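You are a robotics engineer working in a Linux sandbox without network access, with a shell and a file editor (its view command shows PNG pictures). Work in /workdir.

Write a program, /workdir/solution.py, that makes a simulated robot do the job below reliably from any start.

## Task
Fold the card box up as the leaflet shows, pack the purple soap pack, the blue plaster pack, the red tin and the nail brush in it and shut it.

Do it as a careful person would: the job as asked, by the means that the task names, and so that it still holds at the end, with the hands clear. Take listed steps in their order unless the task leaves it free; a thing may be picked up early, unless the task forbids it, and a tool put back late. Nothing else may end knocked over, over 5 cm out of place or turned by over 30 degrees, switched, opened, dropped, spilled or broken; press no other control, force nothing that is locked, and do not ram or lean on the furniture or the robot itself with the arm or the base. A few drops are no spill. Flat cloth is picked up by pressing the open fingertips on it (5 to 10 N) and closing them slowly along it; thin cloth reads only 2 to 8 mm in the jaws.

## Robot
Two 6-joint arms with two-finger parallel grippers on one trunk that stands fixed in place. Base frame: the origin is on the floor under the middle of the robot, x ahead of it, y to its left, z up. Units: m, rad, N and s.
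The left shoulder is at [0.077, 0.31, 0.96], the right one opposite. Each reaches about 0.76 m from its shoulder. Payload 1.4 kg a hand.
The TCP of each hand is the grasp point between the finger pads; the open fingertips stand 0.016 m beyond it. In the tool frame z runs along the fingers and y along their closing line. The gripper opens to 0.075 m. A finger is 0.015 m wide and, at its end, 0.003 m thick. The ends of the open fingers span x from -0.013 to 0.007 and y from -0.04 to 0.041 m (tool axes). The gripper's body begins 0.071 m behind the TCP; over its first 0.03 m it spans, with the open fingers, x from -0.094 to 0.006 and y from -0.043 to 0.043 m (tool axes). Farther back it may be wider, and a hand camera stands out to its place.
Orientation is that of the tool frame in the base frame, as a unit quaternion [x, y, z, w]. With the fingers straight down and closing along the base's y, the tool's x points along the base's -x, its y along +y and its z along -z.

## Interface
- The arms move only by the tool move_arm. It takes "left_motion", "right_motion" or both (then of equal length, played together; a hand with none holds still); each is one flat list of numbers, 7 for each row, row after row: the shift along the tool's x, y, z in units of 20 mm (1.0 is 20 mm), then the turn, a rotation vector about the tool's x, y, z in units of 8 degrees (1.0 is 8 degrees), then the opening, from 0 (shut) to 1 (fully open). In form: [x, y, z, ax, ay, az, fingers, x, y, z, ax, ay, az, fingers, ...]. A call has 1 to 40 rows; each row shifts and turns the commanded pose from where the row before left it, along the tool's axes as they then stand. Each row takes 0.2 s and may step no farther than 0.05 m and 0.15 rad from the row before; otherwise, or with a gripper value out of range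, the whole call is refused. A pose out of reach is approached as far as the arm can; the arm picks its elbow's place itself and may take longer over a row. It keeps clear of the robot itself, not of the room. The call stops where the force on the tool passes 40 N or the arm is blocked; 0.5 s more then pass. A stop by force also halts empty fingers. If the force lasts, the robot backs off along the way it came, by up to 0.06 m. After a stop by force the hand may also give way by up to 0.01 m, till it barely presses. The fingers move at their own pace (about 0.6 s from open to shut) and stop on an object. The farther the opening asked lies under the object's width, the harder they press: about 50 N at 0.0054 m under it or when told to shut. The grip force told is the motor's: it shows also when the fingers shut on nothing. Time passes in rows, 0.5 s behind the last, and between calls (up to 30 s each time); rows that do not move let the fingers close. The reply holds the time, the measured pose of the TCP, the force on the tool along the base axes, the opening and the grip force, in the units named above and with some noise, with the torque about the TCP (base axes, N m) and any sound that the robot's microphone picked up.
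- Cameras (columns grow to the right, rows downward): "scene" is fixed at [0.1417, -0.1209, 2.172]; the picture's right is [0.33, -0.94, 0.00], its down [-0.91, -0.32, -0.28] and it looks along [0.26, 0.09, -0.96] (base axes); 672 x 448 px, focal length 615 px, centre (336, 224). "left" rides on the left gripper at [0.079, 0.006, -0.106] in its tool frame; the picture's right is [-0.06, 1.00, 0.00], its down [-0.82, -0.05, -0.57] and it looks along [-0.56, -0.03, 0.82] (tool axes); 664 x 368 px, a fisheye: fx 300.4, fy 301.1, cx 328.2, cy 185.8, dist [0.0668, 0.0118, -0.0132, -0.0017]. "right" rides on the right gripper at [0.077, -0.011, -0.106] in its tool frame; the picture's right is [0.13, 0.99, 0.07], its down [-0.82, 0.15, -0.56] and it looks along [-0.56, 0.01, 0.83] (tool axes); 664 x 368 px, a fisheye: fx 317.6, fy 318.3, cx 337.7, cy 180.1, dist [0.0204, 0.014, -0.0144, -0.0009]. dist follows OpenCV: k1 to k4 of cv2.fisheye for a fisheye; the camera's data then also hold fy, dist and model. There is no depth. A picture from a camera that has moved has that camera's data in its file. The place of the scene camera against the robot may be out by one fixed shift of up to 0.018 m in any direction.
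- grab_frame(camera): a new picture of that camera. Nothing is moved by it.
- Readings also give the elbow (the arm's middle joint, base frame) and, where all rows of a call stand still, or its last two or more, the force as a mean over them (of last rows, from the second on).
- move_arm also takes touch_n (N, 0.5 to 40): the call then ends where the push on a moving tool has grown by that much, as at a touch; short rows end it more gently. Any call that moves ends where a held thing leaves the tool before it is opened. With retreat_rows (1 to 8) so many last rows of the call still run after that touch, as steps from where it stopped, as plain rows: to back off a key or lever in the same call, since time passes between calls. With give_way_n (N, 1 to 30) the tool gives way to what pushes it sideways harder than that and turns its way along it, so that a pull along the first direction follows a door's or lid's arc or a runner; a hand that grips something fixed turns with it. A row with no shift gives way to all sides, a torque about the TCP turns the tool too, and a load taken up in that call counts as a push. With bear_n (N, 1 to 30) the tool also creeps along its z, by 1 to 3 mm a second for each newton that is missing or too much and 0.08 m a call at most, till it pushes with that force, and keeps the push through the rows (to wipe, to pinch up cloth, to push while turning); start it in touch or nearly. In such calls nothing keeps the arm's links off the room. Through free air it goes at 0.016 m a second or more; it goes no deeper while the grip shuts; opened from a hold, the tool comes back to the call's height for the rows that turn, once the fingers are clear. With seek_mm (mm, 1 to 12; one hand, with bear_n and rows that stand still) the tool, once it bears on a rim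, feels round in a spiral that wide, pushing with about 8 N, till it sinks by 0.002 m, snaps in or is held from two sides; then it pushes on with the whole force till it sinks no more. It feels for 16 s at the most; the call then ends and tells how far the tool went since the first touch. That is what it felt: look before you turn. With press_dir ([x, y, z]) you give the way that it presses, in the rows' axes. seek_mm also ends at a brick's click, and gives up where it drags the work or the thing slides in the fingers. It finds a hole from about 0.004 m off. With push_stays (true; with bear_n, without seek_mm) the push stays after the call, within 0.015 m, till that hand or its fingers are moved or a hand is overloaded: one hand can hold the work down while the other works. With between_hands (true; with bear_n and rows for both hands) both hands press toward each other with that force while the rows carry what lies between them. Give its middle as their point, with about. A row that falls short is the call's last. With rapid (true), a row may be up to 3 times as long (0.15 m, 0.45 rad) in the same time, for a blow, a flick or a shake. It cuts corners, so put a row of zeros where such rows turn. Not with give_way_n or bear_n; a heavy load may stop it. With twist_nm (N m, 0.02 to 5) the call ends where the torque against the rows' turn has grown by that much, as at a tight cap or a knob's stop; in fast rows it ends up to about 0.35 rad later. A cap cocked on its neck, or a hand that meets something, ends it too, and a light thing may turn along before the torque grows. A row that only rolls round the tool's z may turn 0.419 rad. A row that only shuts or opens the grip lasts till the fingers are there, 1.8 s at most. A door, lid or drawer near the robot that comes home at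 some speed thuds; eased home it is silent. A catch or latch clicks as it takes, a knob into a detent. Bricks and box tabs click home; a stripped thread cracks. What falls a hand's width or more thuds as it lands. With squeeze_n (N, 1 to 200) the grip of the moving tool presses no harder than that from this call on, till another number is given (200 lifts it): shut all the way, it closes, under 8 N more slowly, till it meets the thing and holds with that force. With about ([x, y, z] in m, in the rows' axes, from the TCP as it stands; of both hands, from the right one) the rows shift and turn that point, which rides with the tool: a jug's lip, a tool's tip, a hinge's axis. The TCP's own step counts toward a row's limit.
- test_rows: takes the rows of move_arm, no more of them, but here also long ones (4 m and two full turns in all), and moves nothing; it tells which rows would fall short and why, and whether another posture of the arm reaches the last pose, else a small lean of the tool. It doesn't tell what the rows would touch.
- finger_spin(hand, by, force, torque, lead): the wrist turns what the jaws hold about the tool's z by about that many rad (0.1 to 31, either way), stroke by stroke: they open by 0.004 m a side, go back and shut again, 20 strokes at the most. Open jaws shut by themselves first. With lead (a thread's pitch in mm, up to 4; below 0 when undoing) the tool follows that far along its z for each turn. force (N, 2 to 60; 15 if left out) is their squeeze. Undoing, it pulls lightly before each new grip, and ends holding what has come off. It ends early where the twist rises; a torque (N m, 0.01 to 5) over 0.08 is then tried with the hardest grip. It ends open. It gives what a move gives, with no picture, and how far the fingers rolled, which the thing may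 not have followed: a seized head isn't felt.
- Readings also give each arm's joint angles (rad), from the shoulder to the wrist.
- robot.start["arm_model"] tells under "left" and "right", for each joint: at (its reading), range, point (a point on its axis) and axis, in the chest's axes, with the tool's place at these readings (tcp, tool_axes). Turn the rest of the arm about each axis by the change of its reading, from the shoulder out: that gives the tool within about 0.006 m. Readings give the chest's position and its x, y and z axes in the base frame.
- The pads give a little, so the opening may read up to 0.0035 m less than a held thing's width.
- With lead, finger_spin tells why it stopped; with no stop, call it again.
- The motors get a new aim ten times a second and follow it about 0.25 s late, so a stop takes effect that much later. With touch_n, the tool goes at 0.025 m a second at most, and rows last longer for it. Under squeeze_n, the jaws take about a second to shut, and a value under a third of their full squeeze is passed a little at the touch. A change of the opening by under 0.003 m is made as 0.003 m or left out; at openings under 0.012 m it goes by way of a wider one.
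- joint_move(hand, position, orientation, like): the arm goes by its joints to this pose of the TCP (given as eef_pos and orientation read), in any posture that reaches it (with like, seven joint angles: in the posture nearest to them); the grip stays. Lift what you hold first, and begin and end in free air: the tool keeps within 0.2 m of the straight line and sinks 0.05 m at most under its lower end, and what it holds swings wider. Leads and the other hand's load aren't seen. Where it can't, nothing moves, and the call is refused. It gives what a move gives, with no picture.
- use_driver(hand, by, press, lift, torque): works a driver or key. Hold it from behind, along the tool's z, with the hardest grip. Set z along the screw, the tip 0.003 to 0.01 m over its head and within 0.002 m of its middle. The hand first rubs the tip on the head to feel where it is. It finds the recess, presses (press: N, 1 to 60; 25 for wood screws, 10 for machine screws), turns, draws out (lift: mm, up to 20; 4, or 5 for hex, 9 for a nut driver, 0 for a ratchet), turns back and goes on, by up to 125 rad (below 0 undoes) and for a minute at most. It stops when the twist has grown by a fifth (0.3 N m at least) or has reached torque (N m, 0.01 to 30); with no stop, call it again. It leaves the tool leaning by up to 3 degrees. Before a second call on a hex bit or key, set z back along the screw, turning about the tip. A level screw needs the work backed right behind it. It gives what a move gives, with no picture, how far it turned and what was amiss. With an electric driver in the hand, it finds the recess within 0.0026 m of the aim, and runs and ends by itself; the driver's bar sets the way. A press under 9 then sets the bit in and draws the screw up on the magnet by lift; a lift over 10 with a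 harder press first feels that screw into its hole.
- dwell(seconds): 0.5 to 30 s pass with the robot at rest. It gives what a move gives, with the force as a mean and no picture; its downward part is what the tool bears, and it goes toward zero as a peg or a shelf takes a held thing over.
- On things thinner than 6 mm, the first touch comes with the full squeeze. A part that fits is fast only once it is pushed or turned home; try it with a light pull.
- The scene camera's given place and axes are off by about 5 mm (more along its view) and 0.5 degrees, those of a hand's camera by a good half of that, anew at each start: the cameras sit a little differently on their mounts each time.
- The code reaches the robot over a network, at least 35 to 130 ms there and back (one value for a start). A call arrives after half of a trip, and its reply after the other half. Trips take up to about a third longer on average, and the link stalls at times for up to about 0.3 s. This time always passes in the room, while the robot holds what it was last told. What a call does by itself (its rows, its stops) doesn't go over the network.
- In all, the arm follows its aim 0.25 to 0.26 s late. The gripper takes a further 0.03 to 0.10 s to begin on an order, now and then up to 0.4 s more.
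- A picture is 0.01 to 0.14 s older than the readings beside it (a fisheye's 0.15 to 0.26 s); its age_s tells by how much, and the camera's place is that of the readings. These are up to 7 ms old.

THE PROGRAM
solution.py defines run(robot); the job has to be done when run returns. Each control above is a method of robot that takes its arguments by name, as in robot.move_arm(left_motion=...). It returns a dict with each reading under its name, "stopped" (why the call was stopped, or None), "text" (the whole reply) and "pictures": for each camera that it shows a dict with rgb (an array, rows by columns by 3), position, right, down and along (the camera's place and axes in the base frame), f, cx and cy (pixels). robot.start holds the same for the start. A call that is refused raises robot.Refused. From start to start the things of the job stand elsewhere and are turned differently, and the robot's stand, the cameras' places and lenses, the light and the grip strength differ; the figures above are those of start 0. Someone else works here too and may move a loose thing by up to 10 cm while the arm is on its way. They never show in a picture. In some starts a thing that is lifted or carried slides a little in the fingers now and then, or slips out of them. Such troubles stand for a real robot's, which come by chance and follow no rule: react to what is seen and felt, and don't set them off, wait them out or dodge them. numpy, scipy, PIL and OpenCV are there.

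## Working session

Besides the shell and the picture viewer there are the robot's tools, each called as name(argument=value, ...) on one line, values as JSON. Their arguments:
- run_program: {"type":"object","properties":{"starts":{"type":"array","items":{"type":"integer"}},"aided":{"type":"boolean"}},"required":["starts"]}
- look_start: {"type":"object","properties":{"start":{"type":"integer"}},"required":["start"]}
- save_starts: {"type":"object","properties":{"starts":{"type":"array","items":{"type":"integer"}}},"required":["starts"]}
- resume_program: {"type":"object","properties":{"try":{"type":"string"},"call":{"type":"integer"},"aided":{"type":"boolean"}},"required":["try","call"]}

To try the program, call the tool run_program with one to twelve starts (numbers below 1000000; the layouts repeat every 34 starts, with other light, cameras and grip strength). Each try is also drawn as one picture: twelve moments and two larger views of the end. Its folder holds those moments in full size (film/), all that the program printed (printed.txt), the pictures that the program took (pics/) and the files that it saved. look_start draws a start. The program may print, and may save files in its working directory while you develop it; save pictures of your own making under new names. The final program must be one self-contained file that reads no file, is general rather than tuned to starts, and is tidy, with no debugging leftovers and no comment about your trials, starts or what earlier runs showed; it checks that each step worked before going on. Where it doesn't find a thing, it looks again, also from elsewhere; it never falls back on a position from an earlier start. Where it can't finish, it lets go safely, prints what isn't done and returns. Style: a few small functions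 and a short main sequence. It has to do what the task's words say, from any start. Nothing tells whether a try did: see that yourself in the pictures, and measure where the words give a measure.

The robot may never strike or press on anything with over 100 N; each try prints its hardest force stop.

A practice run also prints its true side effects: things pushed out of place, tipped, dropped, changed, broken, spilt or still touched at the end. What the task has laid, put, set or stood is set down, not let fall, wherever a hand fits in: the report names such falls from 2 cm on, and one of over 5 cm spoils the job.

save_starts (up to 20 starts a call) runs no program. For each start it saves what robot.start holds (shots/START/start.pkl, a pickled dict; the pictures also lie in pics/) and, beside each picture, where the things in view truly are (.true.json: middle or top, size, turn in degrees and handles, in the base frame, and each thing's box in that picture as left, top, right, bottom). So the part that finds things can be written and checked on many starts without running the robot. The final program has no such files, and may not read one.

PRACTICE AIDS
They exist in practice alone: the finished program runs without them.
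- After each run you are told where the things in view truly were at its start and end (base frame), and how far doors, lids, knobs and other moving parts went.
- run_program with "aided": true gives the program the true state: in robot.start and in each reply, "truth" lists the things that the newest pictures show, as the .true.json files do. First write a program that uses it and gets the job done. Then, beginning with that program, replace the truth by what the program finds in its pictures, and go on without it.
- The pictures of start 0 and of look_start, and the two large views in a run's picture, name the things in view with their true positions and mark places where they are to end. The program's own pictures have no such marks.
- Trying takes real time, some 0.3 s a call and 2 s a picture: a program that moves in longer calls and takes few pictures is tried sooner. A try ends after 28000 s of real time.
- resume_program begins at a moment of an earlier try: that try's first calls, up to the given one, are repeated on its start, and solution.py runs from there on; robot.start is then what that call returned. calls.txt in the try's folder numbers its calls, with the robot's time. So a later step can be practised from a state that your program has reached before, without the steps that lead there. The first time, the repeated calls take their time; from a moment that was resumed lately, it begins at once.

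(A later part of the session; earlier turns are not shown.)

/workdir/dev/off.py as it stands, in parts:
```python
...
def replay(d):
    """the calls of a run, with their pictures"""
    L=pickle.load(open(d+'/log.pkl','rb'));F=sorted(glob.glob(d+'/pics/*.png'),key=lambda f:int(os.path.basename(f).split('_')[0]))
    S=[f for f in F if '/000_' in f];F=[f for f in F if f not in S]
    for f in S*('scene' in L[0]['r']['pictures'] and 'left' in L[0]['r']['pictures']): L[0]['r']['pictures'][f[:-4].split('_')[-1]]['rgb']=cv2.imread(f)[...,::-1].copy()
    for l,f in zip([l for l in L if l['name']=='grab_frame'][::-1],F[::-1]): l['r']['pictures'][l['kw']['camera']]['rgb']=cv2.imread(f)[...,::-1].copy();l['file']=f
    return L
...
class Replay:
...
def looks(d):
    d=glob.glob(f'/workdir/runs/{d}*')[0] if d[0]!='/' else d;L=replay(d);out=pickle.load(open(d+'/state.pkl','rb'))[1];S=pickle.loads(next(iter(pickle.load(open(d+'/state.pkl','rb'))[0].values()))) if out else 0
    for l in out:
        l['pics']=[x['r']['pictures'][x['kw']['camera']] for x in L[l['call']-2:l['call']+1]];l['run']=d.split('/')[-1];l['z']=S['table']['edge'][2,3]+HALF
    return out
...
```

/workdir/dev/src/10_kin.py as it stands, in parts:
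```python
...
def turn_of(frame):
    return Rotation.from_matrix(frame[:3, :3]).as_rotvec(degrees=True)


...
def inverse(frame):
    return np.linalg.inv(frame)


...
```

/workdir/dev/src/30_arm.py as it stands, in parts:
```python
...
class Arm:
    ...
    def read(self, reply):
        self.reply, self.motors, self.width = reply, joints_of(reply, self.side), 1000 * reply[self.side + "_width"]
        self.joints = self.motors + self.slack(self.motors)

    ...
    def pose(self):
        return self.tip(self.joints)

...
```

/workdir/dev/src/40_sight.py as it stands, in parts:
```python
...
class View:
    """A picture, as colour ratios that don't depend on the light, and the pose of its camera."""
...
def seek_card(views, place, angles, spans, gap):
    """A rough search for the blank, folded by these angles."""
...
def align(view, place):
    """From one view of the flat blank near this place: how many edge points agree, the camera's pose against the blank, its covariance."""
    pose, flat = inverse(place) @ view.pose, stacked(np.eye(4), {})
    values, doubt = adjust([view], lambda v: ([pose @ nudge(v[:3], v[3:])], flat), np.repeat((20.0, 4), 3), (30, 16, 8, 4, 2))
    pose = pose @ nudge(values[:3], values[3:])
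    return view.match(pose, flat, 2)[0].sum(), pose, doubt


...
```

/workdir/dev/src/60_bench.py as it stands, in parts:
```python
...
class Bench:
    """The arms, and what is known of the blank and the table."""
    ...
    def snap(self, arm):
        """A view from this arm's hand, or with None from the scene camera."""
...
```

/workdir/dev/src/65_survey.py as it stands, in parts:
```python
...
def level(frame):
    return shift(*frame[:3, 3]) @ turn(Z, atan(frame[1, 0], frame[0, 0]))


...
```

```bash
cd /workdir/dev; cat > /tmp/a.py <<'E'
from off import *
L=replay('/workdir/runs/074_start84')
r=Replay(L);b=Bench(r)
ks=[i for i,l in enumerate(L) if l['name']=='grab_frame'][:3]
print(ks)
r.k=ks[0]-1
for a in b.arms: a.read(L[ks[0]-1]['r'])
views=[b.snap(o) for o in (None,*b.arms)]
fits = [align(view, seek_card([view], b.place, {}, (180, 280, 180), 20)) for view in views]
for v,f in zip(views,fits): p=v.pose@inverse(f[1]);print(f[0],p[:3,3],turn_of(p))
best=np.argmax([f[0] for f in fits])
fits = [align(view, seek_card([view], level(views[best].pose @ inverse(fits[best][1])), {}, (60, 60, 12), 20)) for view in views]
for v,f in zip(views,fits): p=v.pose@inverse(f[1]);print(f[0],p[:3,3],turn_of(p))
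print(views[0].pose)
l=looks('077')[0];print(l['poses'][0])
E
OMP_NUM_THREADS=1 PYTHONPATH=. python3 /tmp/a.py; ls /workdir/runs | tail -12
```

```text
071_start42
071_start58
072_start70
072_start73
072_start84
073_start73
074_start70
074_start73
074_start84
075_start73
076_start73
077_start84Traceback (most recent call last):
  File "/tmp/a.py", line 1, in <module>
    from off import *
  File "/workdir/dev/off.py", line 3, in <module>
    for f in sorted(glob.glob('/workdir/dev/src/[1-7]*.py')): exec(compile(open(f).read(),f,'exec'))
                                                              ~~~~^^^^^^^^^^^^^^^^^^^^^^^^^^^^^^^^^^
  File "/workdir/dev/src/10_kin.py", line 6, in <module>
    import cv2
ModuleNotFoundError: No module named 'cv2'
```

```bash
cd /workdir/dev; echo $PYTHONPATH; cat > py <<'E'
#!/bin/bash
OMP_NUM_THREADS=1 PYTHONPATH=/workdir/dev:$PYTHONPATH exec python3 "$@"
E
chmod +x py; ./py /tmp/a.py
```

```text
[6, 7, 8]
161.62420449956363 [ 402.3 -134.1  761.5] [-0.1  0.2  0.4]
153.8314899011654 [ 401.9 -127.5  738.6] [ 0.6 -1.3 -1.1]
168.91411763562442 [ 399.5 -127.7  736.4] [ 1.5  3.9 -1.3]
161.64801319375016 [ 402.3 -134.1  761.6] [-0.1  0.2  0.4]
153.8409547272749 [ 401.9 -127.5  738.6] [ 0.6 -1.3 -1.1]
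168.93311891302363 [ 399.5 -127.7  736.4] [ 1.5  3.9 -1.3]
[[   0.5   -0.8    0.2  188.5]
 [  -0.9   -0.5    0.1 -156.1]
 [   0.    -0.3   -1.  1810. ]
 [   0.     0.     0.     1. ]]
[[  -1.    -0.2   -0.1  352.1]
 [  -0.2    0.8    0.6 -159.4]
 [  -0.     0.6   -0.8  947. ]
 [   0.     0.     0.     1. ]]
```

```bash
cd /workdir/dev; cat > /tmp/a.py <<'E'
from off import *
np.set_printoptions(precision=2)
for run in ('074_start84','077'):
  for l in looks(run)[::4]:
    print(run,l['no'],l['poses'][2][:3,3],View(l['pics'][2]).pose[:3,3],turn_of(inverse(l['poses'][2])@View(l['pics'][2]).pose), l['pics'][2]['rgb'].shape)
E
./py /tmp/a.py; cat show.py
```

```text
074_start84 113 [ 183.7  -148.75 1792.93] [ 188.5 -156.1 1810. ] [-0.21 -0.29 -0.95] (448, 672, 3)
074_start84 169 [ 183.7  -148.75 1792.93] [ 188.5 -156.1 1810. ] [-0.21 -0.29 -0.95] (448, 672, 3)
074_start84 211 [ 183.7  -148.75 1792.93] [ 188.5 -156.1 1810. ] [-0.21 -0.29 -0.95] (448, 672, 3)
074_start84 249 [ 183.7  -148.75 1792.93] [ 188.5 -156.1 1810. ] [-0.21 -0.29 -0.95] (448, 672, 3)
074_start84 286 [ 183.7  -148.75 1792.93] [ 188.5 -156.1 1810. ] [-0.21 -0.29 -0.95] (448, 672, 3)
074_start84 322 [ 183.7  -148.75 1792.93] [ 188.5 -156.1 1810. ] [-0.21 -0.29 -0.95] (448, 672, 3)
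074_start84 352 [ 183.7  -148.75 1792.93] [ 188.5 -156.1 1810. ] [-0.21 -0.29 -0.95] (448, 672, 3)
074_start84 386 [ 183.7  -148.75 1792.93] [ 188.5 -156.1 1810. ] [-0.21 -0.29 -0.95] (448, 672, 3)
074_start84 414 [ 183.7  -148.75 1792.93] [ 188.5 -156.1 1810. ] [-0.21 -0.29 -0.95] (448, 672, 3)
077 322 [ 183.7  -148.75 1792.93] [ 198.1  123.7 1793.2] [ 0.   16.31 55.15] (448, 672, 3)
077 354 [ 183.7  -148.75 1792.93] [ 198.1  123.7 1793.2] [ 0.   16.31 55.15] (448, 672, 3)
077 383 [ 183.7  -148.75 1792.93] [ 198.1  123.7 1793.2] [ 0.   16.31 55.15] (448, 672, 3)
077 415 [ 183.7  -148.75 1792.93] [ 198.1  123.7 1793.2] [ 0.   16.31 55.15] (448, 672, 3)
077 444 [ 183.7  -148.75 1792.93] [ 198.1  123.7 1793.2] [ 0.   16.31 55.15] (448, 672, 3)
"""show.py run no [0|1|t]: a look's views with the expected / fitted / true model"""
exec(open("/workdir/dev/off.py").read())
l=[l for l in looks(sys.argv[1]) if l['no']==int(sys.argv[2])][0];V=views_of(l);m=(sys.argv[3:]+['1'])[0]
F=stacked(l['tp'],l['a1']|l['T']) if m=='t' else stacked(l['p'+m],l['a'+m])
sheet([draw(v,v.pose,F) for v in V],2,.5);print([round(v.match(v.pose,F,3)[0].sum()) for v in V])
```

```bash
cd /workdir/runs; for d in 072_start84 074_start84 077_start84 072_start73 073_start73 074_start73 075_start73 076_start73; do f=$(ls $d/pics/*scene.json | head -1); g=$(ls $d/pics/*scene.json | tail -1); python3 -c "
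import json,sys
for f in sys.argv[1:]:
    d=json.load(open(f));d=d.get('camera',d) if isinstance(d.get('camera'),dict) else d;print(f,d['position'],d['f'],end=' | ')
print()" $f $g; done
```

```text
072_start84/pics/000_scene.json [0.1981, 0.1237, 1.7932] 470.7 | 072_start84/pics/170_scene.json [0.1981, 0.1237, 1.7932] 470.7 | 
074_start84/pics/000_scene.json [0.1885, -0.1561, 1.81] 535.5 | 074_start84/pics/472_scene.json [0.1885, -0.1561, 1.81] 535.5 | 
077_start84/pics/364_scene.json [0.1981, 0.1237, 1.7932] 470.7 | 077_start84/pics/507_scene.json [0.1981, 0.1237, 1.7932] 470.7 | 
072_start73/pics/000_scene.json [0.2862, 0.0292, 1.881] 539.5 | 072_start73/pics/315_scene.json [0.2862, 0.0292, 1.881] 539.5 | 
073_start73/pics/237_scene.json [0.2862, 0.0292, 1.881] 539.5 | 073_start73/pics/319_scene.json [0.2862, 0.0292, 1.881] 539.5 | 
074_start73/pics/000_scene.json [0.2862, 0.0292, 1.881] 539.5 | 074_start73/pics/575_scene.json [0.2862, 0.0292, 1.881] 539.5 | 
075_start73/pics/238_scene.json [0.2862, 0.0292, 1.881] 539.5 | 075_start73/pics/244_scene.json [0.2862, 0.0292, 1.881] 539.5 | 
076_start73/pics/239_scene.json [0.2862, 0.0292, 1.881] 539.5 | 076_start73/pics/345_scene.json [0.2862, 0.0292, 1.881] 539.5 | 
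```

```bash
cd /workdir/dev; cat src/30_arm.py src/72_fold.py src/79_main.py
```

```text
# ---------------------------------------------------------------- moving an arm

STIFFNESS = np.radians([80, 80, 80, 10, 10, 10])  # N m a degree
FRICTION = np.array([0.2, 0.18, 0.77, 0.63, 0.63, 0.5])  # degrees that a joint trails its aim
PLAY = np.array([0.17, 0.07, 0.04, 0.04, 0.05, 0.05])  # degrees that a link trails its motor
FLEX = np.array([0.05, 0.05, 0.05, 0.37, 0.37, 0.37])  # degrees a N m
SAG = np.array([0, 1.4, 0.8, 3.7, 5.7, 0])  # degrees for each metre that a joint holds the hand out


def step(tip, jaw, force=(0, 0, 0), lever=0.0, at=None):
    """A point of a path; the force is exerted at that point, or that far from the middle along the closing line."""
    return tip, jaw, np.r_[force, np.cross(lever * tip[:3, 1] if at is None else at - tip[:3, 3], force) / 1000]


class Arm:
    """One arm. Its soft joints are aimed ahead by their friction and by the load that is wanted."""

    def __init__(self, robot, side):
        self.robot, self.side, self.other, self.adrift = robot, side, None, True
        self.zero, self.base, self.mount = np.zeros(6), np.eye(4), np.eye(4)  # errors of the readings, the stand and the camera's place
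        self.restart(robot.start)
        self.jaw = self.width

    def correct(self, errors):
        self.zero, self.mount = errors[:6], nudge(errors[12:15], errors[15:])
        self.base = nudge(shoulder(self.side) + errors[6:9], errors[9:12]) @ shift(*-shoulder(self.side))

    def read(self, reply):
        self.reply, self.motors, self.width = reply, joints_of(reply, self.side), 1000 * reply[self.side + "_width"]
        self.joints = self.motors + self.slack(self.motors)

    def restart(self, reply):
        self.lead, self.load = np.zeros(6), np.zeros(6)
        self.read(reply)
        self.aim, self.goal = tip_of(reply, self.side), self.joints

    def tip(self, joints):
        return self.base @ link_frames(self.side, joints + self.zero)[-1]

    @property
    def pose(self):
        return self.tip(self.joints)

    @property
    def target(self):
        return self.tip(self.goal)

    def camera(self, view):
        return self.tip(view.joints) @ view.mount @ self.mount

    def solve(self, tips):
        joints = solve_joints(self.side, inverse(self.base) @ tips) - self.zero
        return joints, np.minimum(np.minimum(joints - LOW, HIGH - joints).min(-1), (joints[..., 2] + 64) / 2)

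    def balls(self, joints):
        frames = link_frames(self.side, joints + self.zero)
        return carry(self.base, np.stack([carry(frames[int(b[0])], b[1:4]) for b in BULK], axis=-2))

    def sees(self, joints, points):
        """The share of these points that the hand's camera has in sight past the fingers."""
        x, y, z = np.moveaxis(carry(inverse(self.tip(joints)), points) - LENS, -1, 0)
        return ((abs(atan(-x, z) - 26) < 17) & (atan(abs(y), np.hypot(x, z)) < 50)).mean(-1)

    def levers(self, joints, at=(0, 0, 0)):
        """The joints' torques for each unit of force and moment at this point of the hand."""
        *frames, tip = link_frames(self.side, joints)
        axes = np.array([frame[:3, :3] @ axis for frame, (_, axis) in zip(frames, LINKS)])
        return np.c_[np.cross(axes, carry(tip, at) - np.array(frames)[:, :3, 3]) / 1000, axes]

    def slack(self, joints):
        """How far the links stand off their motors: by their weight, by the play in the gears and by the load."""
        sag = SAG * self.levers(joints, (-44, 0, -112))[:, 2]
        return -sag - PLAY * np.clip(self.lead / FRICTION, -1, 1) - FLEX * (self.levers(joints) @ self.load)

    def drag(self, joints):
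        """The shoulder's friction grows with the weight that it holds out."""
        frames = link_frames(self.side, joints)
        reach = [length((frames[k][:3, 3] - shoulder(self.side))[:2]) - 20 for k in (2, 3, 4, 6)]
        return FRICTION + np.eye(6)[1] * abs(np.dot(reach, (1.2, 0.48, 1.2, 0.34))) / 1000

    def aim_for(self, tip, load):
        joints = self.solve(tip)[0]
        drag = self.drag(joints)
        self.lead = np.clip(self.lead + 10 * (joints - self.goal), np.minimum(-drag, self.lead), np.maximum(drag, self.lead))
        self.goal, self.load = joints, load
        aim = joints - self.slack(joints) + self.lead + self.levers(joints) @ load / STIFFNESS
        return link_frames(self.side, np.clip(aim, LOW, HIGH))[-1]

    def note(self, reply):
        cut_short = reply["stopped"] or "out of reach" in reply["text"]
        for arm in (self, self.other):
            (arm.restart if cut_short else arm.read)(reply)
            arm.adrift |= bool(cut_short)
        if cut_short:
            raise Trouble(reply["stopped"] or f"the {self.side} hand fell short")

    def regain(self):
        """Make the commanded pose known again, after a call that was cut short."""
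        tool = self.aim @ inverse(TIP)
        self.note(self.robot.joint_move(hand=self.side, position=(tool[:3, 3] / 1000).tolist(),
                                        orientation=Rotation.from_matrix(tool[:3, :3]).as_quat().tolist(),
                                        like=self.reply[self.side + "_joint angles"]))
        self.adrift = False

    def send(self, aims, **options):
        play({self: aims}, **options)

    def move(self, *path, **options):
        together({self: path}, **options)

    def grip(self, jaw, squeeze=200):
        self.send([(self.aim, jaw)] * 3, squeeze_n=squeeze)

    def release(self, back=40, jaw=30):
        self.jaw = max(self.jaw, self.width)
        self.move(step(self.target, jaw), step(self.target @ shift(z=-back), jaw), pace=8, squeeze_n=200)

    def lift(self, height=70):
        jaw = self.jaw or 30
        self.move(step(self.pose, jaw), step(shift(z=height) @ self.pose, jaw), pace=10)

    def settle(self, within=1.5):
        """Work off what the joints still lack."""
        for _ in range(4):
            if length((self.pose - self.target)[:3, 3]) < within:
                return
            lack, drag = self.goal - self.joints, self.drag(self.goal)
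            lead = np.where(np.sign(lack) * self.lead > drag / 2, self.lead + lack, 0.75 * np.sign(lack) * drag)
            self.lead = np.clip(np.where(abs(lack) < 0.08, self.lead, lead), -2 * drag, 2 * drag)
            self.send([(self.aim_for(self.target, self.load), self.jaw)] * 2)

    def insist(self, direction, within=2, tries=8):
        """Push harder in this direction till the fingertips get there."""
        for _ in range(tries):
            lack = (self.target - self.pose)[:3, 3] @ direction
            if lack < within:
                return
            self.move((self.target, self.jaw, self.load + np.r_[direction * min(0.2 * lack + 0.3, 1.5), 0, 0, 0]))

    def push(self):
        """The force that the fingertips exert, from how far the joints trail."""
        weight = 1 / (self.drag(self.joints) * STIFFNESS)
        torque = (solve_joints(self.side, self.aim) - self.motors - self.lead) * STIFFNESS
        return np.linalg.lstsq(self.levers(self.joints)[:, :3] * weight[:, None], torque * weight, rcond=None)[0]

    def stance(self, points, lean=0, sway=0, roll=0):
        """Fingers down at these points, leaning back toward the shoulder and sideways, and rolled."""
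        x, y, z = np.moveaxis(np.asarray(points, float), -1, 0)
        bearing = atan(y - shoulder(self.side)[1], x - shoulder(self.side)[0])
        return shift(x, y, z) @ turn(Z, bearing) @ turn(-Y, lean) @ turn(X, sway) @ turn(Z, roll) @ DOWN


def play(aims, **options):
    """Play equally long lists of (aim, jaw), one for each arm that moves, as rows."""
    rows, first = {arm: [] for arm in aims}, next(iter(aims))
    for point in zip(*aims.values()):
        ways = [TIP @ inverse(arm.aim) @ aim @ inverse(TIP) for arm, (aim, _) in zip(aims, point)]
        count = int(max(max(length(way[:3, 3]) / 45, length(turn_of(way)) / 8) for way in ways)) + 1
        for arm, way, (aim, jaw) in zip(aims, ways, point):
            marks = between(np.eye(4), way, count + 1)
            for part in inverse(marks[:-1]) @ marks[1:]:
                rows[arm].append([*part[:3, 3] / 20, *turn_of(part) / 8, np.clip(jaw / JAW, 0, 1)])
            arm.aim, arm.jaw = aim, jaw
    for k in range(0, len(rows[first]), 40):
        reply = first.robot.move_arm(**{arm.side + "_motion": np.ravel(rows[arm][k:k + 40]).tolist() for arm in aims}, **options)
        if "left the tool" in (reply["stopped"] or ""):  # also said when card gives way in the jaws: go on
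            for arm in (first, first.other):
                arm.aim, arm.adrift = tip_of(reply, arm.side), True
            near = np.argmin([length((aim - first.aim)[:3].ravel() * np.tile((50, 50, 50, 1), 3)) for aim, _ in aims[first]])
            if first.other not in aims and first.other.load.any():
                first.other.send([(first.other.aim_for(first.other.target, first.other.load), first.other.jaw)])
            return play({arm: rest[near:] for arm, rest in aims.items()}, **options)
        first.note(reply)


def together(paths, pace=25, **options):
    """The arms go through their steps in straight lines and in time with each other, pace mm a row."""
    fine = {arm: [(arm.target, arm.jaw, arm.load)] for arm in paths}
    for steps in zip(*paths.values()):
        count = 0
        for way, (tip, jaw, _) in zip(fine.values(), steps):
            gap = inverse(way[-1][0]) @ tip
            count = max(count, length(gap[:3, 3]) / pace, abs(jaw - way[-1][1]) / pace, length(turn_of(gap)) / min(6, pace))
        for way, (tip, jaw, load) in zip(fine.values(), steps):
            tip0, jaw0, load0 = way[-1]
            way += [(blend(tip0, tip, k), jaw0 + k * (jaw - jaw0), load0 + k * (load - load0)) for k in np.linspace(0, 1, int(count) + 2)[1:]]
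    for arm, way in fine.items():
        if arm.solve(np.array([tip for tip, _, _ in way[1:]]))[1].min() < -5.5:
            raise Trouble(f"out of the {arm.side} hand's reach")
    play({arm: [(arm.aim_for(tip, load), jaw) for tip, jaw, load in way[1:] + way[-1:]] for arm, way in fine.items()}, **options)


# ---------------------------------------------------------------- folding

PIN = 3  # how far from the crease the inner finger pins a panel


def on_face(radius, angle):
    return radius * cos(angle) - HALF * sin(angle), radius * sin(angle) + HALF * cos(angle)


def crack(bench, name):
    """Pin a panel by its crease with one finger, clamp its edge with the other and rock it, so that it stays up a little more."""

    def way(along, flip, tilt):
        pose = astride(name, along, 0, flip)
        return [pose(DEPTH[name] + 14, -HALF, -48, -8), pose(3, 6, 42, tilt), pose(0, 70, 50, 0)]

    plan = bench.choose(product((-40, 0, 40), (1, -1), (46, 54, 62)), way, [{name: 0}] * 2, lambda along, flip, tilt: abs(along) / 80 - tilt / 2,
                        on=carry(CREASE[name], 70 * X))
    arm, (along, flip, most), rest = plan.arm, plan.option, bench.angles[name]
    pose, span = astride(name, along, 0, flip), (DEPTH[name] - PIN) * cos(rest)

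    def at(tilt, jaw, force):
        lever = -flip * span * (0.5 if tilt > -1 else 0.25)
        return step(bench.place @ pose(*on_face(PIN, rest + tilt + 3), span, tilt), jaw, -force * Z, lever)

    bench.begin(plan, 50)
    meet_edge(bench, arm, name, pose, flip, DEPTH[name] * cos(rest + 8) / cos(8), span + 2 + rest / 2, -8)
    arm.move(at(-3, span + 2, 20 - rest / 3), pace=2)
    arm.grip(0, 9)
    arm.move(*(at(tilt, 0, 20 - tilt / 8) for tilt in np.linspace(0, most, 5)), pace=3)
    if arm.width < span - 12:
        raise Trouble("the fingers lost the card's edge")
    bench.robot.dwell(seconds=15)
    bench.angles[name] = springs_to(rest + most + 3) + 5
    arm.move(at(bench.angles[name] - rest, 0, 11), pace=6)
    arm.release(50, span + 12)
    bench.end(plan, name)


def bend(bench, name):
    """Take a wall by its faces and bend it over in the jaws."""
    foot = CREASE[name][:3, 3]
    grasp = Grasp(bench, [name], 20, (-40, 0, 40), lambda most: [{name: angle} for angle in np.linspace(86, most, 4)], (140, 128, 116), on=foot)
    grasp.lead(grasp.states, 3, foot)
    bench.robot.dwell(seconds=10)
    grasp.lead(grasp.states[::-1], 1, foot)
    bench.angles[name] = springs_to(grasp.most)
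    grasp.drop(name)


def tipped(name, angle):
    """The blank rolled up about this crease, with the crease's panel flat on the table."""
    return {name: angle, "tipped": rolled(name, angle)}


def tip_over(bench, name):
    """Take the blank by a side and roll it up over a panel that stays flat on the table. The other side has to be pinned for that."""
    walls, at = [side for side in SIDES if side != name], carry(CREASE[name], 45 * X if name in SIDES else 58 * X)
    spots = carry(CREASE[name], [(20, along, HALF) for along in (0, 30, -30, 55, -55)]).tolist() if name in SIDES else ()

    def course(most):
        return [tipped(name, angle) | {side: wall for side in walls if spots} for angle, wall in np.linspace((0, 112), (most, 55), 6)]

    grasp = Grasp(bench, walls, 34, (-45, -20, 0, 20, 45), course, (105, 95, 85) if spots else (90, 80), on=at, spots=spots)
    grasp.lead(grasp.states[1:], 1 if spots else 3, at)
    bench.robot.dwell(seconds=20)
    bent = [name, ("wing", name[1])] if spots else [name]
    bench.angles |= dict.fromkeys(bent, springs_to(grasp.most) + 4)
    grasp.lead(grasp.states[:2:-1], 1)
    if spots:
        grasp.unpin(grasp.states[3])
    grasp.lead(grasp.states[2::-1], 1)
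    grasp.drop(*bent, *walls)


def ray(angle):
    return np.array([cos(angle), 0, sin(angle)])


def spots_near(point, ys=(-160, -110, -40, 0, 40, 110, 170, 210, 250)):
    return sorted(product((-50, 0, 50), ys), key=lambda spot: length(spot - point[:2]))


def flatten(bench, name, most):
    """Plough a standing wall over and press it down, so that it springs back to upright."""
    depth, rest, crease = DEPTH[name], bench.angles[name], CREASE[name]
    course = np.linspace(rest, most, 9)

    def stroke(along, heading, steepest, slant):
        """Poses and forces in the crease's frame; the side of the fingers that meets the wall overhangs by slope."""
        flank = atan(max(0.95 * cos(heading), 0) + 0.2 * abs(sin(heading)), 1)
        for angle in course:
            slope = min(steepest, angle - 25)
            tip = depth * ray(angle) - 17 * ray(max(angle, 90 + slope)) + 5 * ray(angle - 90) + along * Y
            aslant = max(0, 105 + slope - angle)
            force = ray(angle + 90 + aslant) * strain(name, angle, rest) / ((depth - 17 * (aslant < 10)) * cos(min(aslant, 70)))
            yield shift(*tip) @ turn(Y, flank - slope) @ turn(X, slant) @ turn(Z, 180 + heading) @ DOWN, force

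    def way(*option):
        tips = [crease @ tip for tip, _ in stroke(*option)][::2]
        return tips + [shift(*(12 + 0.3 * max(75 - rest, 0)) * crease[:3, 0] + up * Z) @ tips[0] for up in (0, 45)]

    states = [{"tilt": bench.angles["back"] * (name in WINGS), name: angle} for angle in course[::2]]
    options = product((0, 15 * name[1]) if name in WINGS else (-25, 25), range(-120, 121, 20), (25, 40), (-25, 0, 25))
    spots = spots_near(carry(crease, -110 * X), (170, 210, 240) if name in WINGS else (-40, 0, 40, 110, -110))
    plan = bench.choose(options, way, states, lambda _, heading, slope, slant: abs(heading) / 30 - slope / 15 + abs(slant) / 12,
                        on=carry(crease, -5 * X), spots=spots)
    bench.begin(plan, 0, partial(bench.press, force=1.5 * crease[:3, 0] - 12 * Z))
    arm, at = plan.arm, bench.place @ crease
    path = [step(at @ tip, 0, at[:3, :3] @ force) for tip, force in stroke(*plan.option)]
    arm.move(step(bench.place @ plan.way[-2], 0))
    arm.move(*path, pace=7)
    if most > 120:
        arm.insist(at[:3, :3] @ ray(most + 76))
    bench.robot.dwell(seconds=25)
    back = [tip for (tip, _, _), angle in zip(path, course) if angle > 65][::-1]
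    arm.move(*(step(tip, 0) for tip in back), step(shift(*10 * at[:3, 0] + 50 * Z) @ back[-1], 0), pace=12)
    bench.angles[name] = max(82, springs_to(most) + 5)
    bench.angles |= {ear: -12 for ear in EARS if PARENT[ear] == name and most > 140}
    bench.end(plan, name, *["tilt"] * (name in WINGS))


BLADE = np.array([(x, y * t, -h) for h, t, xs in ((0, 2, (6, -5)), (20, 5.5, (6, -24))) for x in xs for y in (1, -1)])


def fold_ear(bench, name, most):
    """Sweep an ear round with the shut fingers, while the other hand holds its wall."""
    _, s, end = name
    rest, wall = bench.angles[name], PARENT[name]
    course = np.linspace(rest, most, 9)
    ears = [bench.frames({name: angle, wall: 86})[name] for angle in course]

    def stroke(heading, follow, toward, lean):
        for angle, ear in zip(course, ears):
            normal = ear[:3, 2]
            style = turn((-sin(toward), cos(toward), 0), lean) @ turn(Z, 90 * end + heading + follow * s * end * (angle - 90)) @ DOWN
            blade = carry(style, BLADE)
            tip = carry(ear, (40, -s * end * 38, -HALF)) - blade.mean(0) - normal * ((blade - blade.mean(0)) @ normal).max()
            yield shift(*tip) @ style, normal * (angle - max(rest, springs_to(angle))) / 45

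    def way(*option):
        tips = [tip for tip, _ in stroke(*option)][::2]
        return tips + [shift(*-14 * ears[0][:3, 2] * (1, 1, 0) + up * Z) @ tips[0] for up in (0, 45)]

    leans = [(0, 0), *product(range(0, 360, 45), (15, 30))]
    options = [(heading, follow, *lean) for heading, follow, lean in product(range(-90, 91, 30), (0, 0.6), leans)]
    holds = [[bench.frames({wall: 86})[wall] @ clasp(30, -s * end * along, slant, flip) for slant in sorted(range(-60, 61, 10), key=abs)
              for flip in (1, -1) if slant * flip < 50] for along in (30, 55)]
    plan = bench.choose(options, way, [{name: angle} for angle in course[::2]],
                        lambda heading, follow, _, lean: abs(heading) / 15 - 3 * follow + lean / 8,
                        [bench.lid_arm() if end > 0 else bench.lid_arm().other], spots=holds)
    bench.begin(plan, 0, bench.clamp)
    path = [step(bench.place @ tip, 0, bench.place[:3, :3] @ force) for tip, force in stroke(*plan.option)]
    plan.arm.move(step(bench.place @ plan.way[-2], 0))
    plan.arm.move(*path, pace=7)
    bench.robot.dwell(seconds=20)
    plan.arm.move(*(step(tip, 0) for tip, _, _ in path[:4:-1]), step(shift(z=50) @ path[4][0], 0), pace=12)
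    bench.angles[name] = springs_to(most) + 5
    bench.end(plan, name, wall)


ROLL = ("front", "rim", "inner")


def curl_rim(bench, name):
    """Twist the inner wall, which stands out into the air, with the front wall nearly on the table."""
    rest = bench.angles["front"]

    def course(most):
        stages = (rest, 0), (25, 45), (15, 90), (15, most), (20, springs_to(most)), (rest - 12, springs_to(most))
        return [{"front": low, name: angle} for low, angle in stages]

    grasp = Grasp(bench, ["inner"], 52, (-25, 0, 25), course, (130, 115), on=CREASE["front"][:3, 3])
    grasp.lead(grasp.states[1:4], 1, CREASE["front"][:3, 3])
    bench.robot.dwell(seconds=5)
    grasp.lead(grasp.states[4:])
    bench.angles |= grasp.states[-1]
    grasp.drop(*ROLL)


def roll_front(bench, name):
    """One finger raises the front wall and rolls it over the ears, then the jaws pinch the two layers together."""
    crease, rest = CREASE["front"], [bench.angles[part] for part in ROLL]
    stages = [(*rest, -55, 0, 0), (70, rest[1], rest[2], -55, 0.7, 0.5), (84, rest[1], rest[2], -45, 0.8, 1.5), (80, 62, 45, -35, -1, 2.5),
              (78, 68, 57, None, -1, 4), (80, 72, 70, None, -1, 3), (83, 72, 83, None, 0, 0), (86, 72, 96, None, 1, -1), (90, 72, 108, None, 2, -1)]

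    def stroke(along, slant, flip):
        pose = astride("front", along, slant, flip)
        for *angles, tilt, inward, down in stages:
            face = inverse(crease) @ bench.frames(dict(zip(ROLL, angles)))[name]
            tip, width = carry(face, (33, 0, -HALF)), 55
            if tilt is None:
                span = 22 * ray(angles[0]) + HALF * X - tip
                width, tilt = length(span), min(atan(span[2], span[0]), angles[0] - 90)
            yield pose(tip[0], tip[2], width, tilt), width, crease[:3, :3] @ (-inward, 0, -down)

    def way(*option):
        tips = [point[0] for point in stroke(*option)]
        return tips + [shift(*crease[:3, :3] @ (out, 0, up)) @ tips[0] for out, up in ((35, 0), (55, 50))]

    plan = bench.choose(product((0,), (-20, 0, 20), (1, -1)), way, [dict(zip(ROLL, stage)) for stage in stages],
                        lambda along, slant, flip: abs(slant) / 5, on=[(x, -82, 0) for x in (-60, 60)], spots=[(0, y) for y in (30, 45, 60)])
    bench.begin(plan, 50, partial(bench.press, force=-2 * Y - 12 * Z))
    arm, inward = plan.arm, bench.place[:3, 1]
    arm.move(step(bench.place @ plan.way[-2], 50))
    for k, (tip, width, force) in enumerate(stroke(*plan.option)):
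        arm.move(step(bench.place @ tip, width * (width > 12), bench.place[:3, :3] @ force, -plan.option[2] * width / 2), pace=5, squeeze_n=30)
        if arm.width < 1:
            raise Trouble("the fingers slid off the wall")
        if k > 1:
            arm.insist(inward, 3, 2)
            arm.insist(-inward, 3, 2)
    arm.grip(0, 8)
    arm.move(step(bench.place @ astride("front", *plan.option)(-8, 12, 10, 0), 0, 2 * inward - 16 * Z), pace=2)
    bench.angles |= dict.fromkeys([*ROLL, *SIDES, *EARS[2:]], 90)
    arm.release(75)
    bench.end(plan, *ROLL)


def twist(bench, name, most):
    """Crease a panel of the raised lid by turning it in the jaws, while the other hand pins the bottom."""
    states = [{name: angle} for angle in (*np.linspace(50, most, 4), springs_to(most) + 5)]
    stand_level(bench)
    grasp = Grasp(bench, [name], 22, (0, 25 * name[1]) if name in WINGS else (-30, 0, 30), lambda _: states,
                  arms=[bench.lid_arm()], spots=[(0, 0), (0, -20), (0, -40)])
    grasp.lead(states)
    bench.angles |= states[-1]
    grasp.drop(name)


# ---------------------------------------------------------------- the job


def until(bench, done, task, stroke, *args):
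    """Do a stroke till it is seen to have worked; after trouble, take the hands away and look at everything again."""
    for _ in range(5):
        if done():
            return
        try:
            lost = [item for item in bench.items if item.place is None]
            if lost:
                find_items(bench, lost)
            clear_table(bench, [bench.place])
            stroke(bench, *args)
        except (Trouble, bench.robot.Refused) as trouble:
            print(f"{task}: {trouble}")
            bench.withdraw()
            bench.look(bench.arms[0], "tilt", *HINGE)
    if not done():
        raise Trouble(f"could not {task}")


def fold(bench, stroke, name, least, *args):
    until(bench, lambda: bench.angles[name] >= least, f"fold {name}", stroke, name, *args)


def fold_tray(bench):
    near, far = sorted(SIDES, key=lambda name: (bench.place @ CREASE[name])[0, 3])
    fold(bench, crack, far, 31)
    fold(bench, bend, far, 55)
    fold(bench, tip_over, near, 38)
    for side in (near, far):
        fold(bench, flatten, side, 79, 148)
    for ear in EARS:
        fold(bench, fold_ear, ear, 77, 150)
    for side in (near, far):
        fold(bench, flatten, side, 77, 102)
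    fold(bench, tip_over, "front", 33)
    fold(bench, curl_rim, "rim", 40)
    fold(bench, roll_front, "inner", 80)


def fold_lid(bench):
    fold(bench, tip_over, "back", 30)
    for wing in WINGS:
        fold(bench, twist, wing, 42, 120)
    fold(bench, twist, "flap", 58, 135)
    for wing in WINGS:
        fold(bench, flatten, wing, 90, 160)


def shut(bench):
    swing_lid(bench)
    tuck_flap(bench)


def run(robot):
    bench, left = Bench(robot), "folded, packed or shut"
    try:
        survey(bench)
        fold_tray(bench)
        fold_lid(bench)
        left = "packed or shut"
        for item in bench.items:
            until(bench, lambda: item.packed, f"pack the {item.name}", pack, item)
        left = "shut"
        until(bench, lambda: bench.angles["back"] + bench.angles["lid"] > 160, "tuck the lid in", shut)
        until(bench, lambda: bench.angles["back"] + bench.angles["lid"] > 177, "press the lid down", press_lid)
    except (Trouble, robot.Refused) as trouble:
        bench.withdraw()
        print(f"The box is not {left}: {trouble}")
```

```bash
cd /workdir/dev; cat rep.py b.py p.sh d.sh
```

```text
def rep(f,*pairs):
    import glob;f=glob.glob(f'/workdir/dev/src/{f}*.py')[0] if f[0].isdigit() else f'/workdir/dev/{f}';s=open(f).read()
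    for a,b in zip(pairs[::2],pairs[1::2]):
        if s.count(a)!=1: print('!!',s.count(a),'x',a[:70])
        s=s.replace(a,b)
    open(f,'w').write(s)
"""build: b.py [run call] [stop=N] [stage=N] [file.py]"""
import sys,glob,pickle,base64
s=''.join(open(f).read() for f in sorted(glob.glob('/workdir/dev/src/[1-7]*.py')));A=sys.argv[1:]
if A!=['final']:
    s+=open('/workdir/dev/aid.py').read();n=[a for a in A if a.isdigit() or '_' in a]
    if n:
        d=glob.glob(f'/workdir/runs/{n[0]}*')[0];S=pickle.load(open(d+'/state.pkl','rb'))[0]
        s+=f'RESUME=pickle.loads(base64.b64decode({base64.b64encode(S[int(n[1])])!r}))\n';print(d.split('/')[-1],n[1])
    for a in A:
        if a.startswith('stop='): s+=f'STOP={a[5:]}\n'
        if a.startswith('stage='): s+=f'RESUME["stage"]={a[6:]}\n'
        if a.endswith('.py'): s+=open('/workdir/dev/'+a).read()
compile(s,'s','exec');open('/workdir/solution.py','w').write(s)
#!/bin/bash
# p.sh [run-prefix|-] [grep pattern]
if [ -z "$1" -o "$1" = - ]; then n=$(ls -dt /workdir/runs/*/ | head -1); n=$(basename $n); n=${n:0:3}; else n=$1; fi
for d in /workdir/runs/$n*; do echo "== $(basename $d)"; tr -s ' ' < $d/printed.txt | grep -E "${2:-.}" | cut -c1-${W:-230}; done
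#!/bin/bash
cd /workdir/dev; export OMP_NUM_THREADS=1; (seq 0 33 | xargs -P2 -n2 python3 dry.py) | sort -n > /tmp/dry.txt
```

```bash
cd /workdir/dev; cat src/70_handle.py src/75_pack.py src/78_shut.py
```

```text
# ---------------------------------------------------------------- handling the blank


def astride(name, along, slant, flip):
    """Poses with the jaws across a crease: inner fingertip at (u, z) from it, that wide open, tilted inward."""
    style = turn(X, slant) @ turn(Z, -90 * flip) @ DOWN
    return lambda u, z, width, tilt: CREASE[name] @ shift(u, along, z) @ turn(-Y, tilt) @ shift(width / 2) @ style


def meet_edge(bench, arm, name, pose, flip, u, width, tilt):
    """Slide the outer fingertip in along the table, to a little short of u from the crease, where it meets the panel's edge and nudges the blank."""
    out = (bench.place @ CREASE[name])[:3, 0]

    def at(back, up, force):
        return step(bench.place @ pose(u + back, up - HALF, -width, tilt), width, force, flip * width / 2)

    arm.move(at(14, 14, 0 * Z))
    arm.move(at(14, 0, 0 * Z), at(14, 0, -3.5 * Z), pace=5)
    bench.place = shift(z=(arm.pose - arm.target)[2, 3]) @ bench.place
    arm.move(at(12, 0, -0.7 * Z), at(-6, 0, -0.7 * (Z + out)), pace=5)
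    arm.insist(-out)
    gone = (carry(arm.pose, flip * width / 2 * Y) - carry(bench.place @ CREASE[name], u * X)) @ out
    bench.place = shift(*gone * out) @ bench.place


def shove(bench, place):
    """Slide the flat blank between two fingertips, one at each end."""
    course, plans = between(np.eye(4), inverse(bench.place) @ place), {}
    for name, arm in (("flap", bench.lid_arm()), ("inner", bench.lid_arm().other)):

        def way(along, slant, flip, tilt):
            pose = astride(name, along, slant, flip)
            return [*(course @ pose(DEPTH[name], -HALF, -50, tilt)), pose(DEPTH[name] + 14, 70, -50, tilt)]

        options = product((-60, 0, 60) if name == "flap" else (-80, 0, 80), range(-45, 46, 15), (1, -1), (-8, -20))
        plans[name] = bench.choose(options, way, [{}] * 6, lambda along, slant, flip, tilt: abs(along) / 25 + abs(slant) / 15 - tilt / 4, [arm], False)
    for plan in plans.values():
        bench.approach(plan.arm, plan.way[-1], 50)
    for name, (_, arm, (along, slant, flip, tilt), _, _) in plans.items():
        meet_edge(bench, arm, name, astride(name, along, slant, flip), flip, DEPTH[name], 50, tilt)
    paths, places = {}, between(bench.place, shift(z=(bench.place - place)[2, 3]) @ place)
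    for name, plan in plans.items():
        tips = places @ inverse(bench.place) @ plan.arm.target
        ahead = unit((tips[-1] - tips[0])[:3, 3])
        paths[plan.arm] = [step(tip, 50, ahead - 1.5 * (Z + (at @ CREASE[name])[:3, 0]), 25 * plan.option[2]) for tip, at in zip(tips, places)]
    together(paths, pace=6)
    bench.place = place
    for name, plan in plans.items():
        plan.arm.move(*(step(shift(*10 * (place @ CREASE[name])[:3, 0] + up * Z) @ plan.arm.target, 50) for up in (2, 70)), pace=10)
    bench.end(plans["flap"])


def clasp(radius, along, slant, flip):
    """The hand's pose, in a panel's frame, when it grips that panel by its faces."""
    return shift(radius, along) @ turn(Y, 90) @ turn(X, slant) @ turn(Z, -90 * flip) @ DOWN


class Grasp:
    """A hand that takes one of these panels by its faces, to lead it through the states course(most) for the first of mosts in reach.
    The jaws come turned as for the first state, and fold the panel that far as they shut."""

    def __init__(self, bench, names, bite, alongs, course, mosts=(0,), may_slide=True, **needs):
        self.bench, self.bite, depth = bench, bite, DEPTH[names[0]]

        def ahead(name):
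            return self.states[0].get(name, bench.angles[name]) - bench.angles[name]

        def entry(name):
            return shift(depth - bite / 2 / cos(ahead(name))) @ turn(-Y, ahead(name)) @ shift(bite / 2 - depth)

        def way(name, *style):
            tips = np.array([frames[0][name] @ entry(name)] + [later[name] for later in frames[1:]]) @ clasp(depth - bite, *style)
            return [*tips, *(tips[[-1, 0]] @ shift(z=-bite - 25))]

        for self.most in mosts:
            self.states = course(self.most)
            frames = [bench.frames(state) for state in [{}] + self.states]
            options = [o for o in product(names, alongs, range(-80, 81, 10), (1, -1)) if o[2] * o[3] <= 50 - ahead(o[0]) / 3]
            with suppress(*[Trouble] * (self.most != mosts[-1])):
                self.plan = bench.choose(options, way, [{}] + self.states, lambda name, along, slant, flip: abs(slant) / 15 + abs(along) / 50,
                                         may_slide=may_slide and self.most == mosts[-1], **needs)
                break
        self.arm, self.name, self.grip = self.plan.arm, self.plan.option[0], clasp(depth - bite, *self.plan.option[1:])
        jaw = 36 + bite * sin(ahead(self.name)) / cos(ahead(self.name))
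        bench.begin(self.plan, jaw)
        bench.take(self.arm, bench.frames(place=bench.place)[self.name] @ entry(self.name) @ self.grip, jaw)

    def lead(self, states, force=0, at=(0, 0, 0)):
        """Lead the panel through these states, pressing this point of the blank on the table."""
        place = self.bench.place
        self.arm.move(*(step(self.bench.frames(state, place)[self.name] @ self.grip, 0, -force * Z, at=carry(place, at)) for state in states), pace=7)

    def unpin(self, state):
        """Take the other hand away while the blank is held in this state."""
        angles, self.bench.angles = self.bench.angles, self.bench.angles | state
        try:
            self.arm.other.lift()
            self.bench.park(self.arm.other)
        finally:
            self.bench.angles, self.plan = angles, self.plan._replace(pin=None)

    def drop(self, *changed):
        self.arm.release(self.bite + 25)
        self.bench.end(self.plan, *changed)


def slide(bench, place):
    """Bring the blank to another place: by a side wall, if one stands."""
    clear_table(bench, between(bench.place, place))
    walls = [name for name in SIDES if bench.angles[name] > 40]
    if not walls:
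        return shove(bench, place)
    stand_level(bench)
    moves = between(np.eye(4), inverse(bench.place) @ place, 4)
    grasp = Grasp(bench, walls, 24, (-40, 0, 40), lambda angle: [dict.fromkeys(walls, angle) | {"tipped": move} for move in moves],
                  (90,) if len(walls) > 1 else (90, 105, 120, 132), may_slide=False)
    grasp.lead(grasp.states)
    bench.place = place
    grasp.drop("tilt")


def stand_level(bench):
    """Press the bottom down, if the box has tipped back on its lid."""
    if bench.angles["tilt"] > 3:
        worker = bench.lid_arm()
        pin = bench.find_pin(worker.other, [(0, 0), (30, 0), (-30, 0)], [{"tilt": 0}], bench.place)[1]
        bench.press(worker.other, pin, -3 * Z)
        bench.angles["tilt"] = 0
        bench.end(Plan(0, worker, None, None, pin), "tilt")


# ---------------------------------------------------------------- packing

SLOTS = {"nail brush": (-32, 46, 0), "tin": (52, 42, 0), "plaster pack": (38, -28, 0), "soap pack": (-42, -20, 90)}  # x, y and turn in the box
GENTLE = 8  # N of squeeze
HANDY = 490  # how far from a shoulder a thing can be taken from straight above
APART = 45  # mm that a thing has to lie off the blank


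def handy(points):
    return np.min([length((points - shoulder(side))[..., :2]) for side in SIDE], axis=0) < HANDY


def plan_carry(bench, item, goals, place, askew):
    """A plan, for the blank at this place, to bring an item to the first of these goals that can be reached; or None.
    The jaws may come askew by some angles, since they turn the item as they shut."""
    others = [other for other in bench.items if other is not item]
    tops = np.concatenate([card_points(bench.frames())] + [carry(inverse(place), other.top()) for other in others])
    turns = [(yaw, 0) for yaw in range(0, 360, 20)] if item.name == "tin" else list(product((0, 180), askew))
    yaw, off, lean, sway = np.array([(*how, lean, sway) for how, lean, sway in product(turns, range(-70, 71, 10), (-8, 0, 8))]).T
    holds = shift(z=7 + 30 * abs(sin(sway))) @ turn(X, sway) @ shift(z=6) @ turn(-Y, lean) @ shift(z=-6) @ DOWN
    picks = inverse(place) @ item.place @ turn(Z, yaw + off) @ holds
    fingers = carry(place @ picks, np.outer((0.5, -0.5), item.wide * Y))
    cramped = np.maximum(12 - np.min([other.distance(fingers) for other in others], axis=(0, 2)), 0)
    score = np.array([bench.rate(arm, picks[:, None], [{}], place) for arm in bench.arms])
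    order = np.argsort(abs(lean) / 10 + abs(sway) / 3 + abs(off) / 3 + 2 * cramped - score, axis=None)
    for a, k in zip(*np.unravel_index(order[score.flat[order] > 2], score.shape)):
        arm, drops = bench.arms[a], goals @ holds[k]
        for drop in drops[bench.rate(arm, drops[:, None], [{}], place) > CLEAR][:8]:
            line = between(picks[k], drop, 9)
            near = length(tops[:, None, :2] - line[:, :2, 3]) < 50 + length((line[1] - line[0])[:2, 3])
            way = np.array([picks[k], *shift(z=(tops[:, 2:] * near).max(0) + 14) @ line, drop, picks[k] @ shift(z=-95)])
            if bench.rate(arm, way[None], [{}], place)[0] > 2:
                return Plan(AMPLE, arm, inverse(holds[k]), way, None)
    return None


def set_down(bench, item, goals, askew=(0,)):
    """Pick an item up, after a close look at it, and set it down at one of these goals in the blank's frame."""
    for looked in (False, True):
        plan = plan_carry(bench, item, goals, bench.place, askew)
        if not plan:
            raise Trouble(f"no hand can carry the {item.name}")
        arm = plan.arm
        bench.park(arm.other)
        bench.travel(arm, bench.place @ plan.way[-1], item.wide)
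        if not looked:
            bench.look(arm)
            if not item.measure(bench.views[:1], stacked(bench.place, bench.angles)):
                item.place = None
                raise Trouble(f"the {item.name} isn't where it was")
    pick, *flight, drop, _ = bench.place @ plan.way
    arm.move(step(shift(z=TALL + 5) @ pick, item.wide), pace=15)
    arm.settle()
    arm.move(step(pick, item.wide), pace=10)
    arm.settle()
    arm.grip(0, GENTLE)
    item.place = None
    for path, pace in (([step(tip, 0) for tip in flight], 20), ([step(drop, 0, -Z)], 8)):
        if abs(arm.width - item.size[1]) > 12:
            raise Trouble(f"the {item.name} is not in the hand")
        arm.settle()
        arm.move(*path, pace=pace)
    item.place = drop @ plan.option
    arm.grip(arm.width + 9)
    arm.move(step(shift(z=65) @ drop, arm.jaw), pace=14)


def set_aside(bench, item, places):
    """Put an item where it is easy to take, well away from the blank in these places."""
    spots = carry(bench.table.edge, ground((200, 0, 0), (200, 560), 20)).reshape(-1, 3)
    room = [bench.table.margin(spots), bench.table.distance(spots) - 40, spots[:, 0] - PLATE[0] - 40]
    spots = spots[handy(spots) & (np.min(room + [other.distance(spots) - 20 for other in bench.items if other is not item], axis=0) > 55)]
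    gaps = np.min([card_distance(spots, panel_frames(place, {})) for place in (*places, bench.home())], axis=0)
    order = np.argsort(length(spots - item.place[:3, 3]) / 5 - np.minimum(gaps, 180))
    spots = spots[order[gaps[order] > APART + 45]][::3]
    goals = inverse(bench.place) @ shift(*spots.T)[:, None] @ turn(Z, range(0, 360, 30))
    set_down(bench, item, goals.reshape(-1, 4, 4), range(-36, 37, 12))


def clear_table(bench, places):
    """Set aside what lies too near to the blank in these places."""
    for item in bench.items:
        if not item.packed and min(card_distance(item.top(), bench.frames(place=place)).min() for place in places) < APART:
            set_aside(bench, item, places)


def slots(item):
    x, y, yaw = SLOTS[item.name]
    return shift(x, y, HALF) @ turn(Z, yaw + np.arange(0, 360, 30 if item.name == "tin" else 180))


def pack(bench, item):
    """Put an item into the box. What lies far off is fetched nearer first, and the box is slid to where all of it can be put in."""
    loose = [other for other in bench.items if not other.packed]

    def suits(place):
        return AMPLE * all(plan_carry(bench, other, slots(other), place, (0,)) for other in loose)

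    stand_level(bench)
    for other in loose:
        if not handy(other.place[:3, 3]) and not plan_carry(bench, other, slots(other), bench.place, (0,)):
            set_aside(bench, other, [bench.place])
    if not suits(bench.place):
        slide(bench, bench.better_place(suits))
    set_down(bench, item, slots(item))
    item.packed = True


# ---------------------------------------------------------------- shutting

SWING = [{"back": 90, "lid": angle} for angle in (30, 45, 58)]


def swing_lid(bench):
    """One hand braces the front wall. The other, wide open, pushes the back wall up with one finger and tips the lid over with the other."""
    arm, frames = bench.lid_arm(), bench.frames()
    lid = np.linspace(frames["lid"][:3, 3], frames["flap"][:3, 3])
    low = lid[-1, 2] < 125
    start = lid[-1, 1] - 30 if low else lid[lid[:, 2] < 125, 1].max() + 30
    jaws = [73] * 4 + [73 * (not low)] * 3

    def plough(lean, slant, flip):
        course = [(84, 35, lean), (84, 35, 54), (84, 35, 42), (start + 25 - 100 * low, 35, lean)]
        course += [(start + back, z, lean) for back, z in ((25 * (not low), 35), (55, 35), (70, 70))]
        return [shift(0, y, z) @ turn(Z, 90) @ turn(Y, tilt) @ turn(X, slant) @ shift(-jaw / 2) @ turn(Z, -90 * flip) @ DOWN
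                for (y, z, tilt), jaw in zip(course, jaws)]

    def brace(lean, slant, heading):
        tip = shift(0, -86, 25) @ turn(Z, -90) @ turn(Y, lean) @ turn(X, slant) @ turn(Z, heading) @ DOWN
        return [tip] * len(SWING) + [shift(0, -20, up) @ tip for up in (0, 50)]

    plan = bench.choose(product((62, 70), range(-40, 41, 20), (1, -1)), plough, SWING, lambda lean, slant, flip: abs(slant) / 10 - lean / 3, [arm])
    prop = bench.choose(product((35, 50), (-20, 0, 20), range(-180, 180, 30)), brace, SWING, lambda lean, slant, heading: abs(slant) / 10,
                        [arm.other], False)
    bench.begin(prop, 0)
    bench.approach(arm, plan.way[-1], jaws[-1])
    (*_, stop, before, over), tips, back = bench.place @ prop.way, bench.place @ plan.way, bench.place[:3, 1]
    arm.other.move(step(before, 0), step(stop, 0), pace=10)
    arm.move(*(step(tip, jaw) for tip, jaw in zip(tips[:2:-1], jaws[:2:-1])), pace=12)
    for tip in tips[:3]:
        together({arm: [step(tip, 73, -3.5 * back)], arm.other: [step(stop, 0, 3 * back)]}, pace=6)
    bench.angles |= SWING[-1]
    together({arm: [step(arm.target, 73, -2 * Z)], arm.other: [step(stop, 0)]}, pace=6)
    arm.other.move(step(before, 0), step(over, 0), pace=10)


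def tuck_flap(bench):
    """The free hand rests one fingertip on the lid, presses the flap in with the other and leads it down behind the front wall."""
    backstop, jaw, lean = bench.lid_arm(), 60, 28
    points = [(62, 35, 0), (66, 6, 0), (72, 6, 0), (78, 6, 0), (78, 16, 4), (78, 20, 50), (56, 35, 30)]

    def way(pitch, flip):
        hand = turn(-Y, 90 + lean) @ shift(z=jaw / 2 - HALF) @ clasp((jaw * sin(lean) - 2) / cos(lean), 0, 180 + pitch, flip)
        return [bench.frames({"back": 90, "lid": lid, "flap": 0})["flap"] @ shift(out, 0, -up) @ hand for lid, out, up in points]

    plan = bench.choose(product(range(-30, 31, 15), (1, -1)), way, [{"lid": lid} for lid, _, _ in points], lambda pitch, flip: abs(pitch) / 10,
                        [backstop.other], False)
    arm = plan.arm
    bench.approach(arm, plan.way[-1], jaw)
    back = bench.place[:3, 1]
    for tip, (lid, out, up) in zip(bench.place @ plan.way, points[:-1]):
        squeeze = 4 * (out < 10) * back
        together({arm: [step(tip, jaw, squeeze - (up == 0) * (lid - 58) / 8 * Z)], backstop: [step(backstop.target, 73, -squeeze)]}, pace=6)
        if lid == 66:
            arm.insist(back, 3, 3)
    backstop.release(60, 73)
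    bench.angles |= {"back": 87, "lid": 82, "flap": 92}
    bench.end(plan, "lid", "back")


def press_lid(bench):
    """Press the lid down flush with the walls."""
    idle = bench.lid_arm()
    pin = bench.find_pin(idle.other, [(0, -45, 52)], [FLAT], bench.place)[1]
    bench.press(idle.other, pin, 0 * Z)
    idle.other.insist(-Z, 1)
    bench.robot.dwell(seconds=30)
    bench.angles |= {"lid": 92, "flap": 88}
    bench.end(Plan(0, idle, None, None, pin), "lid")
```

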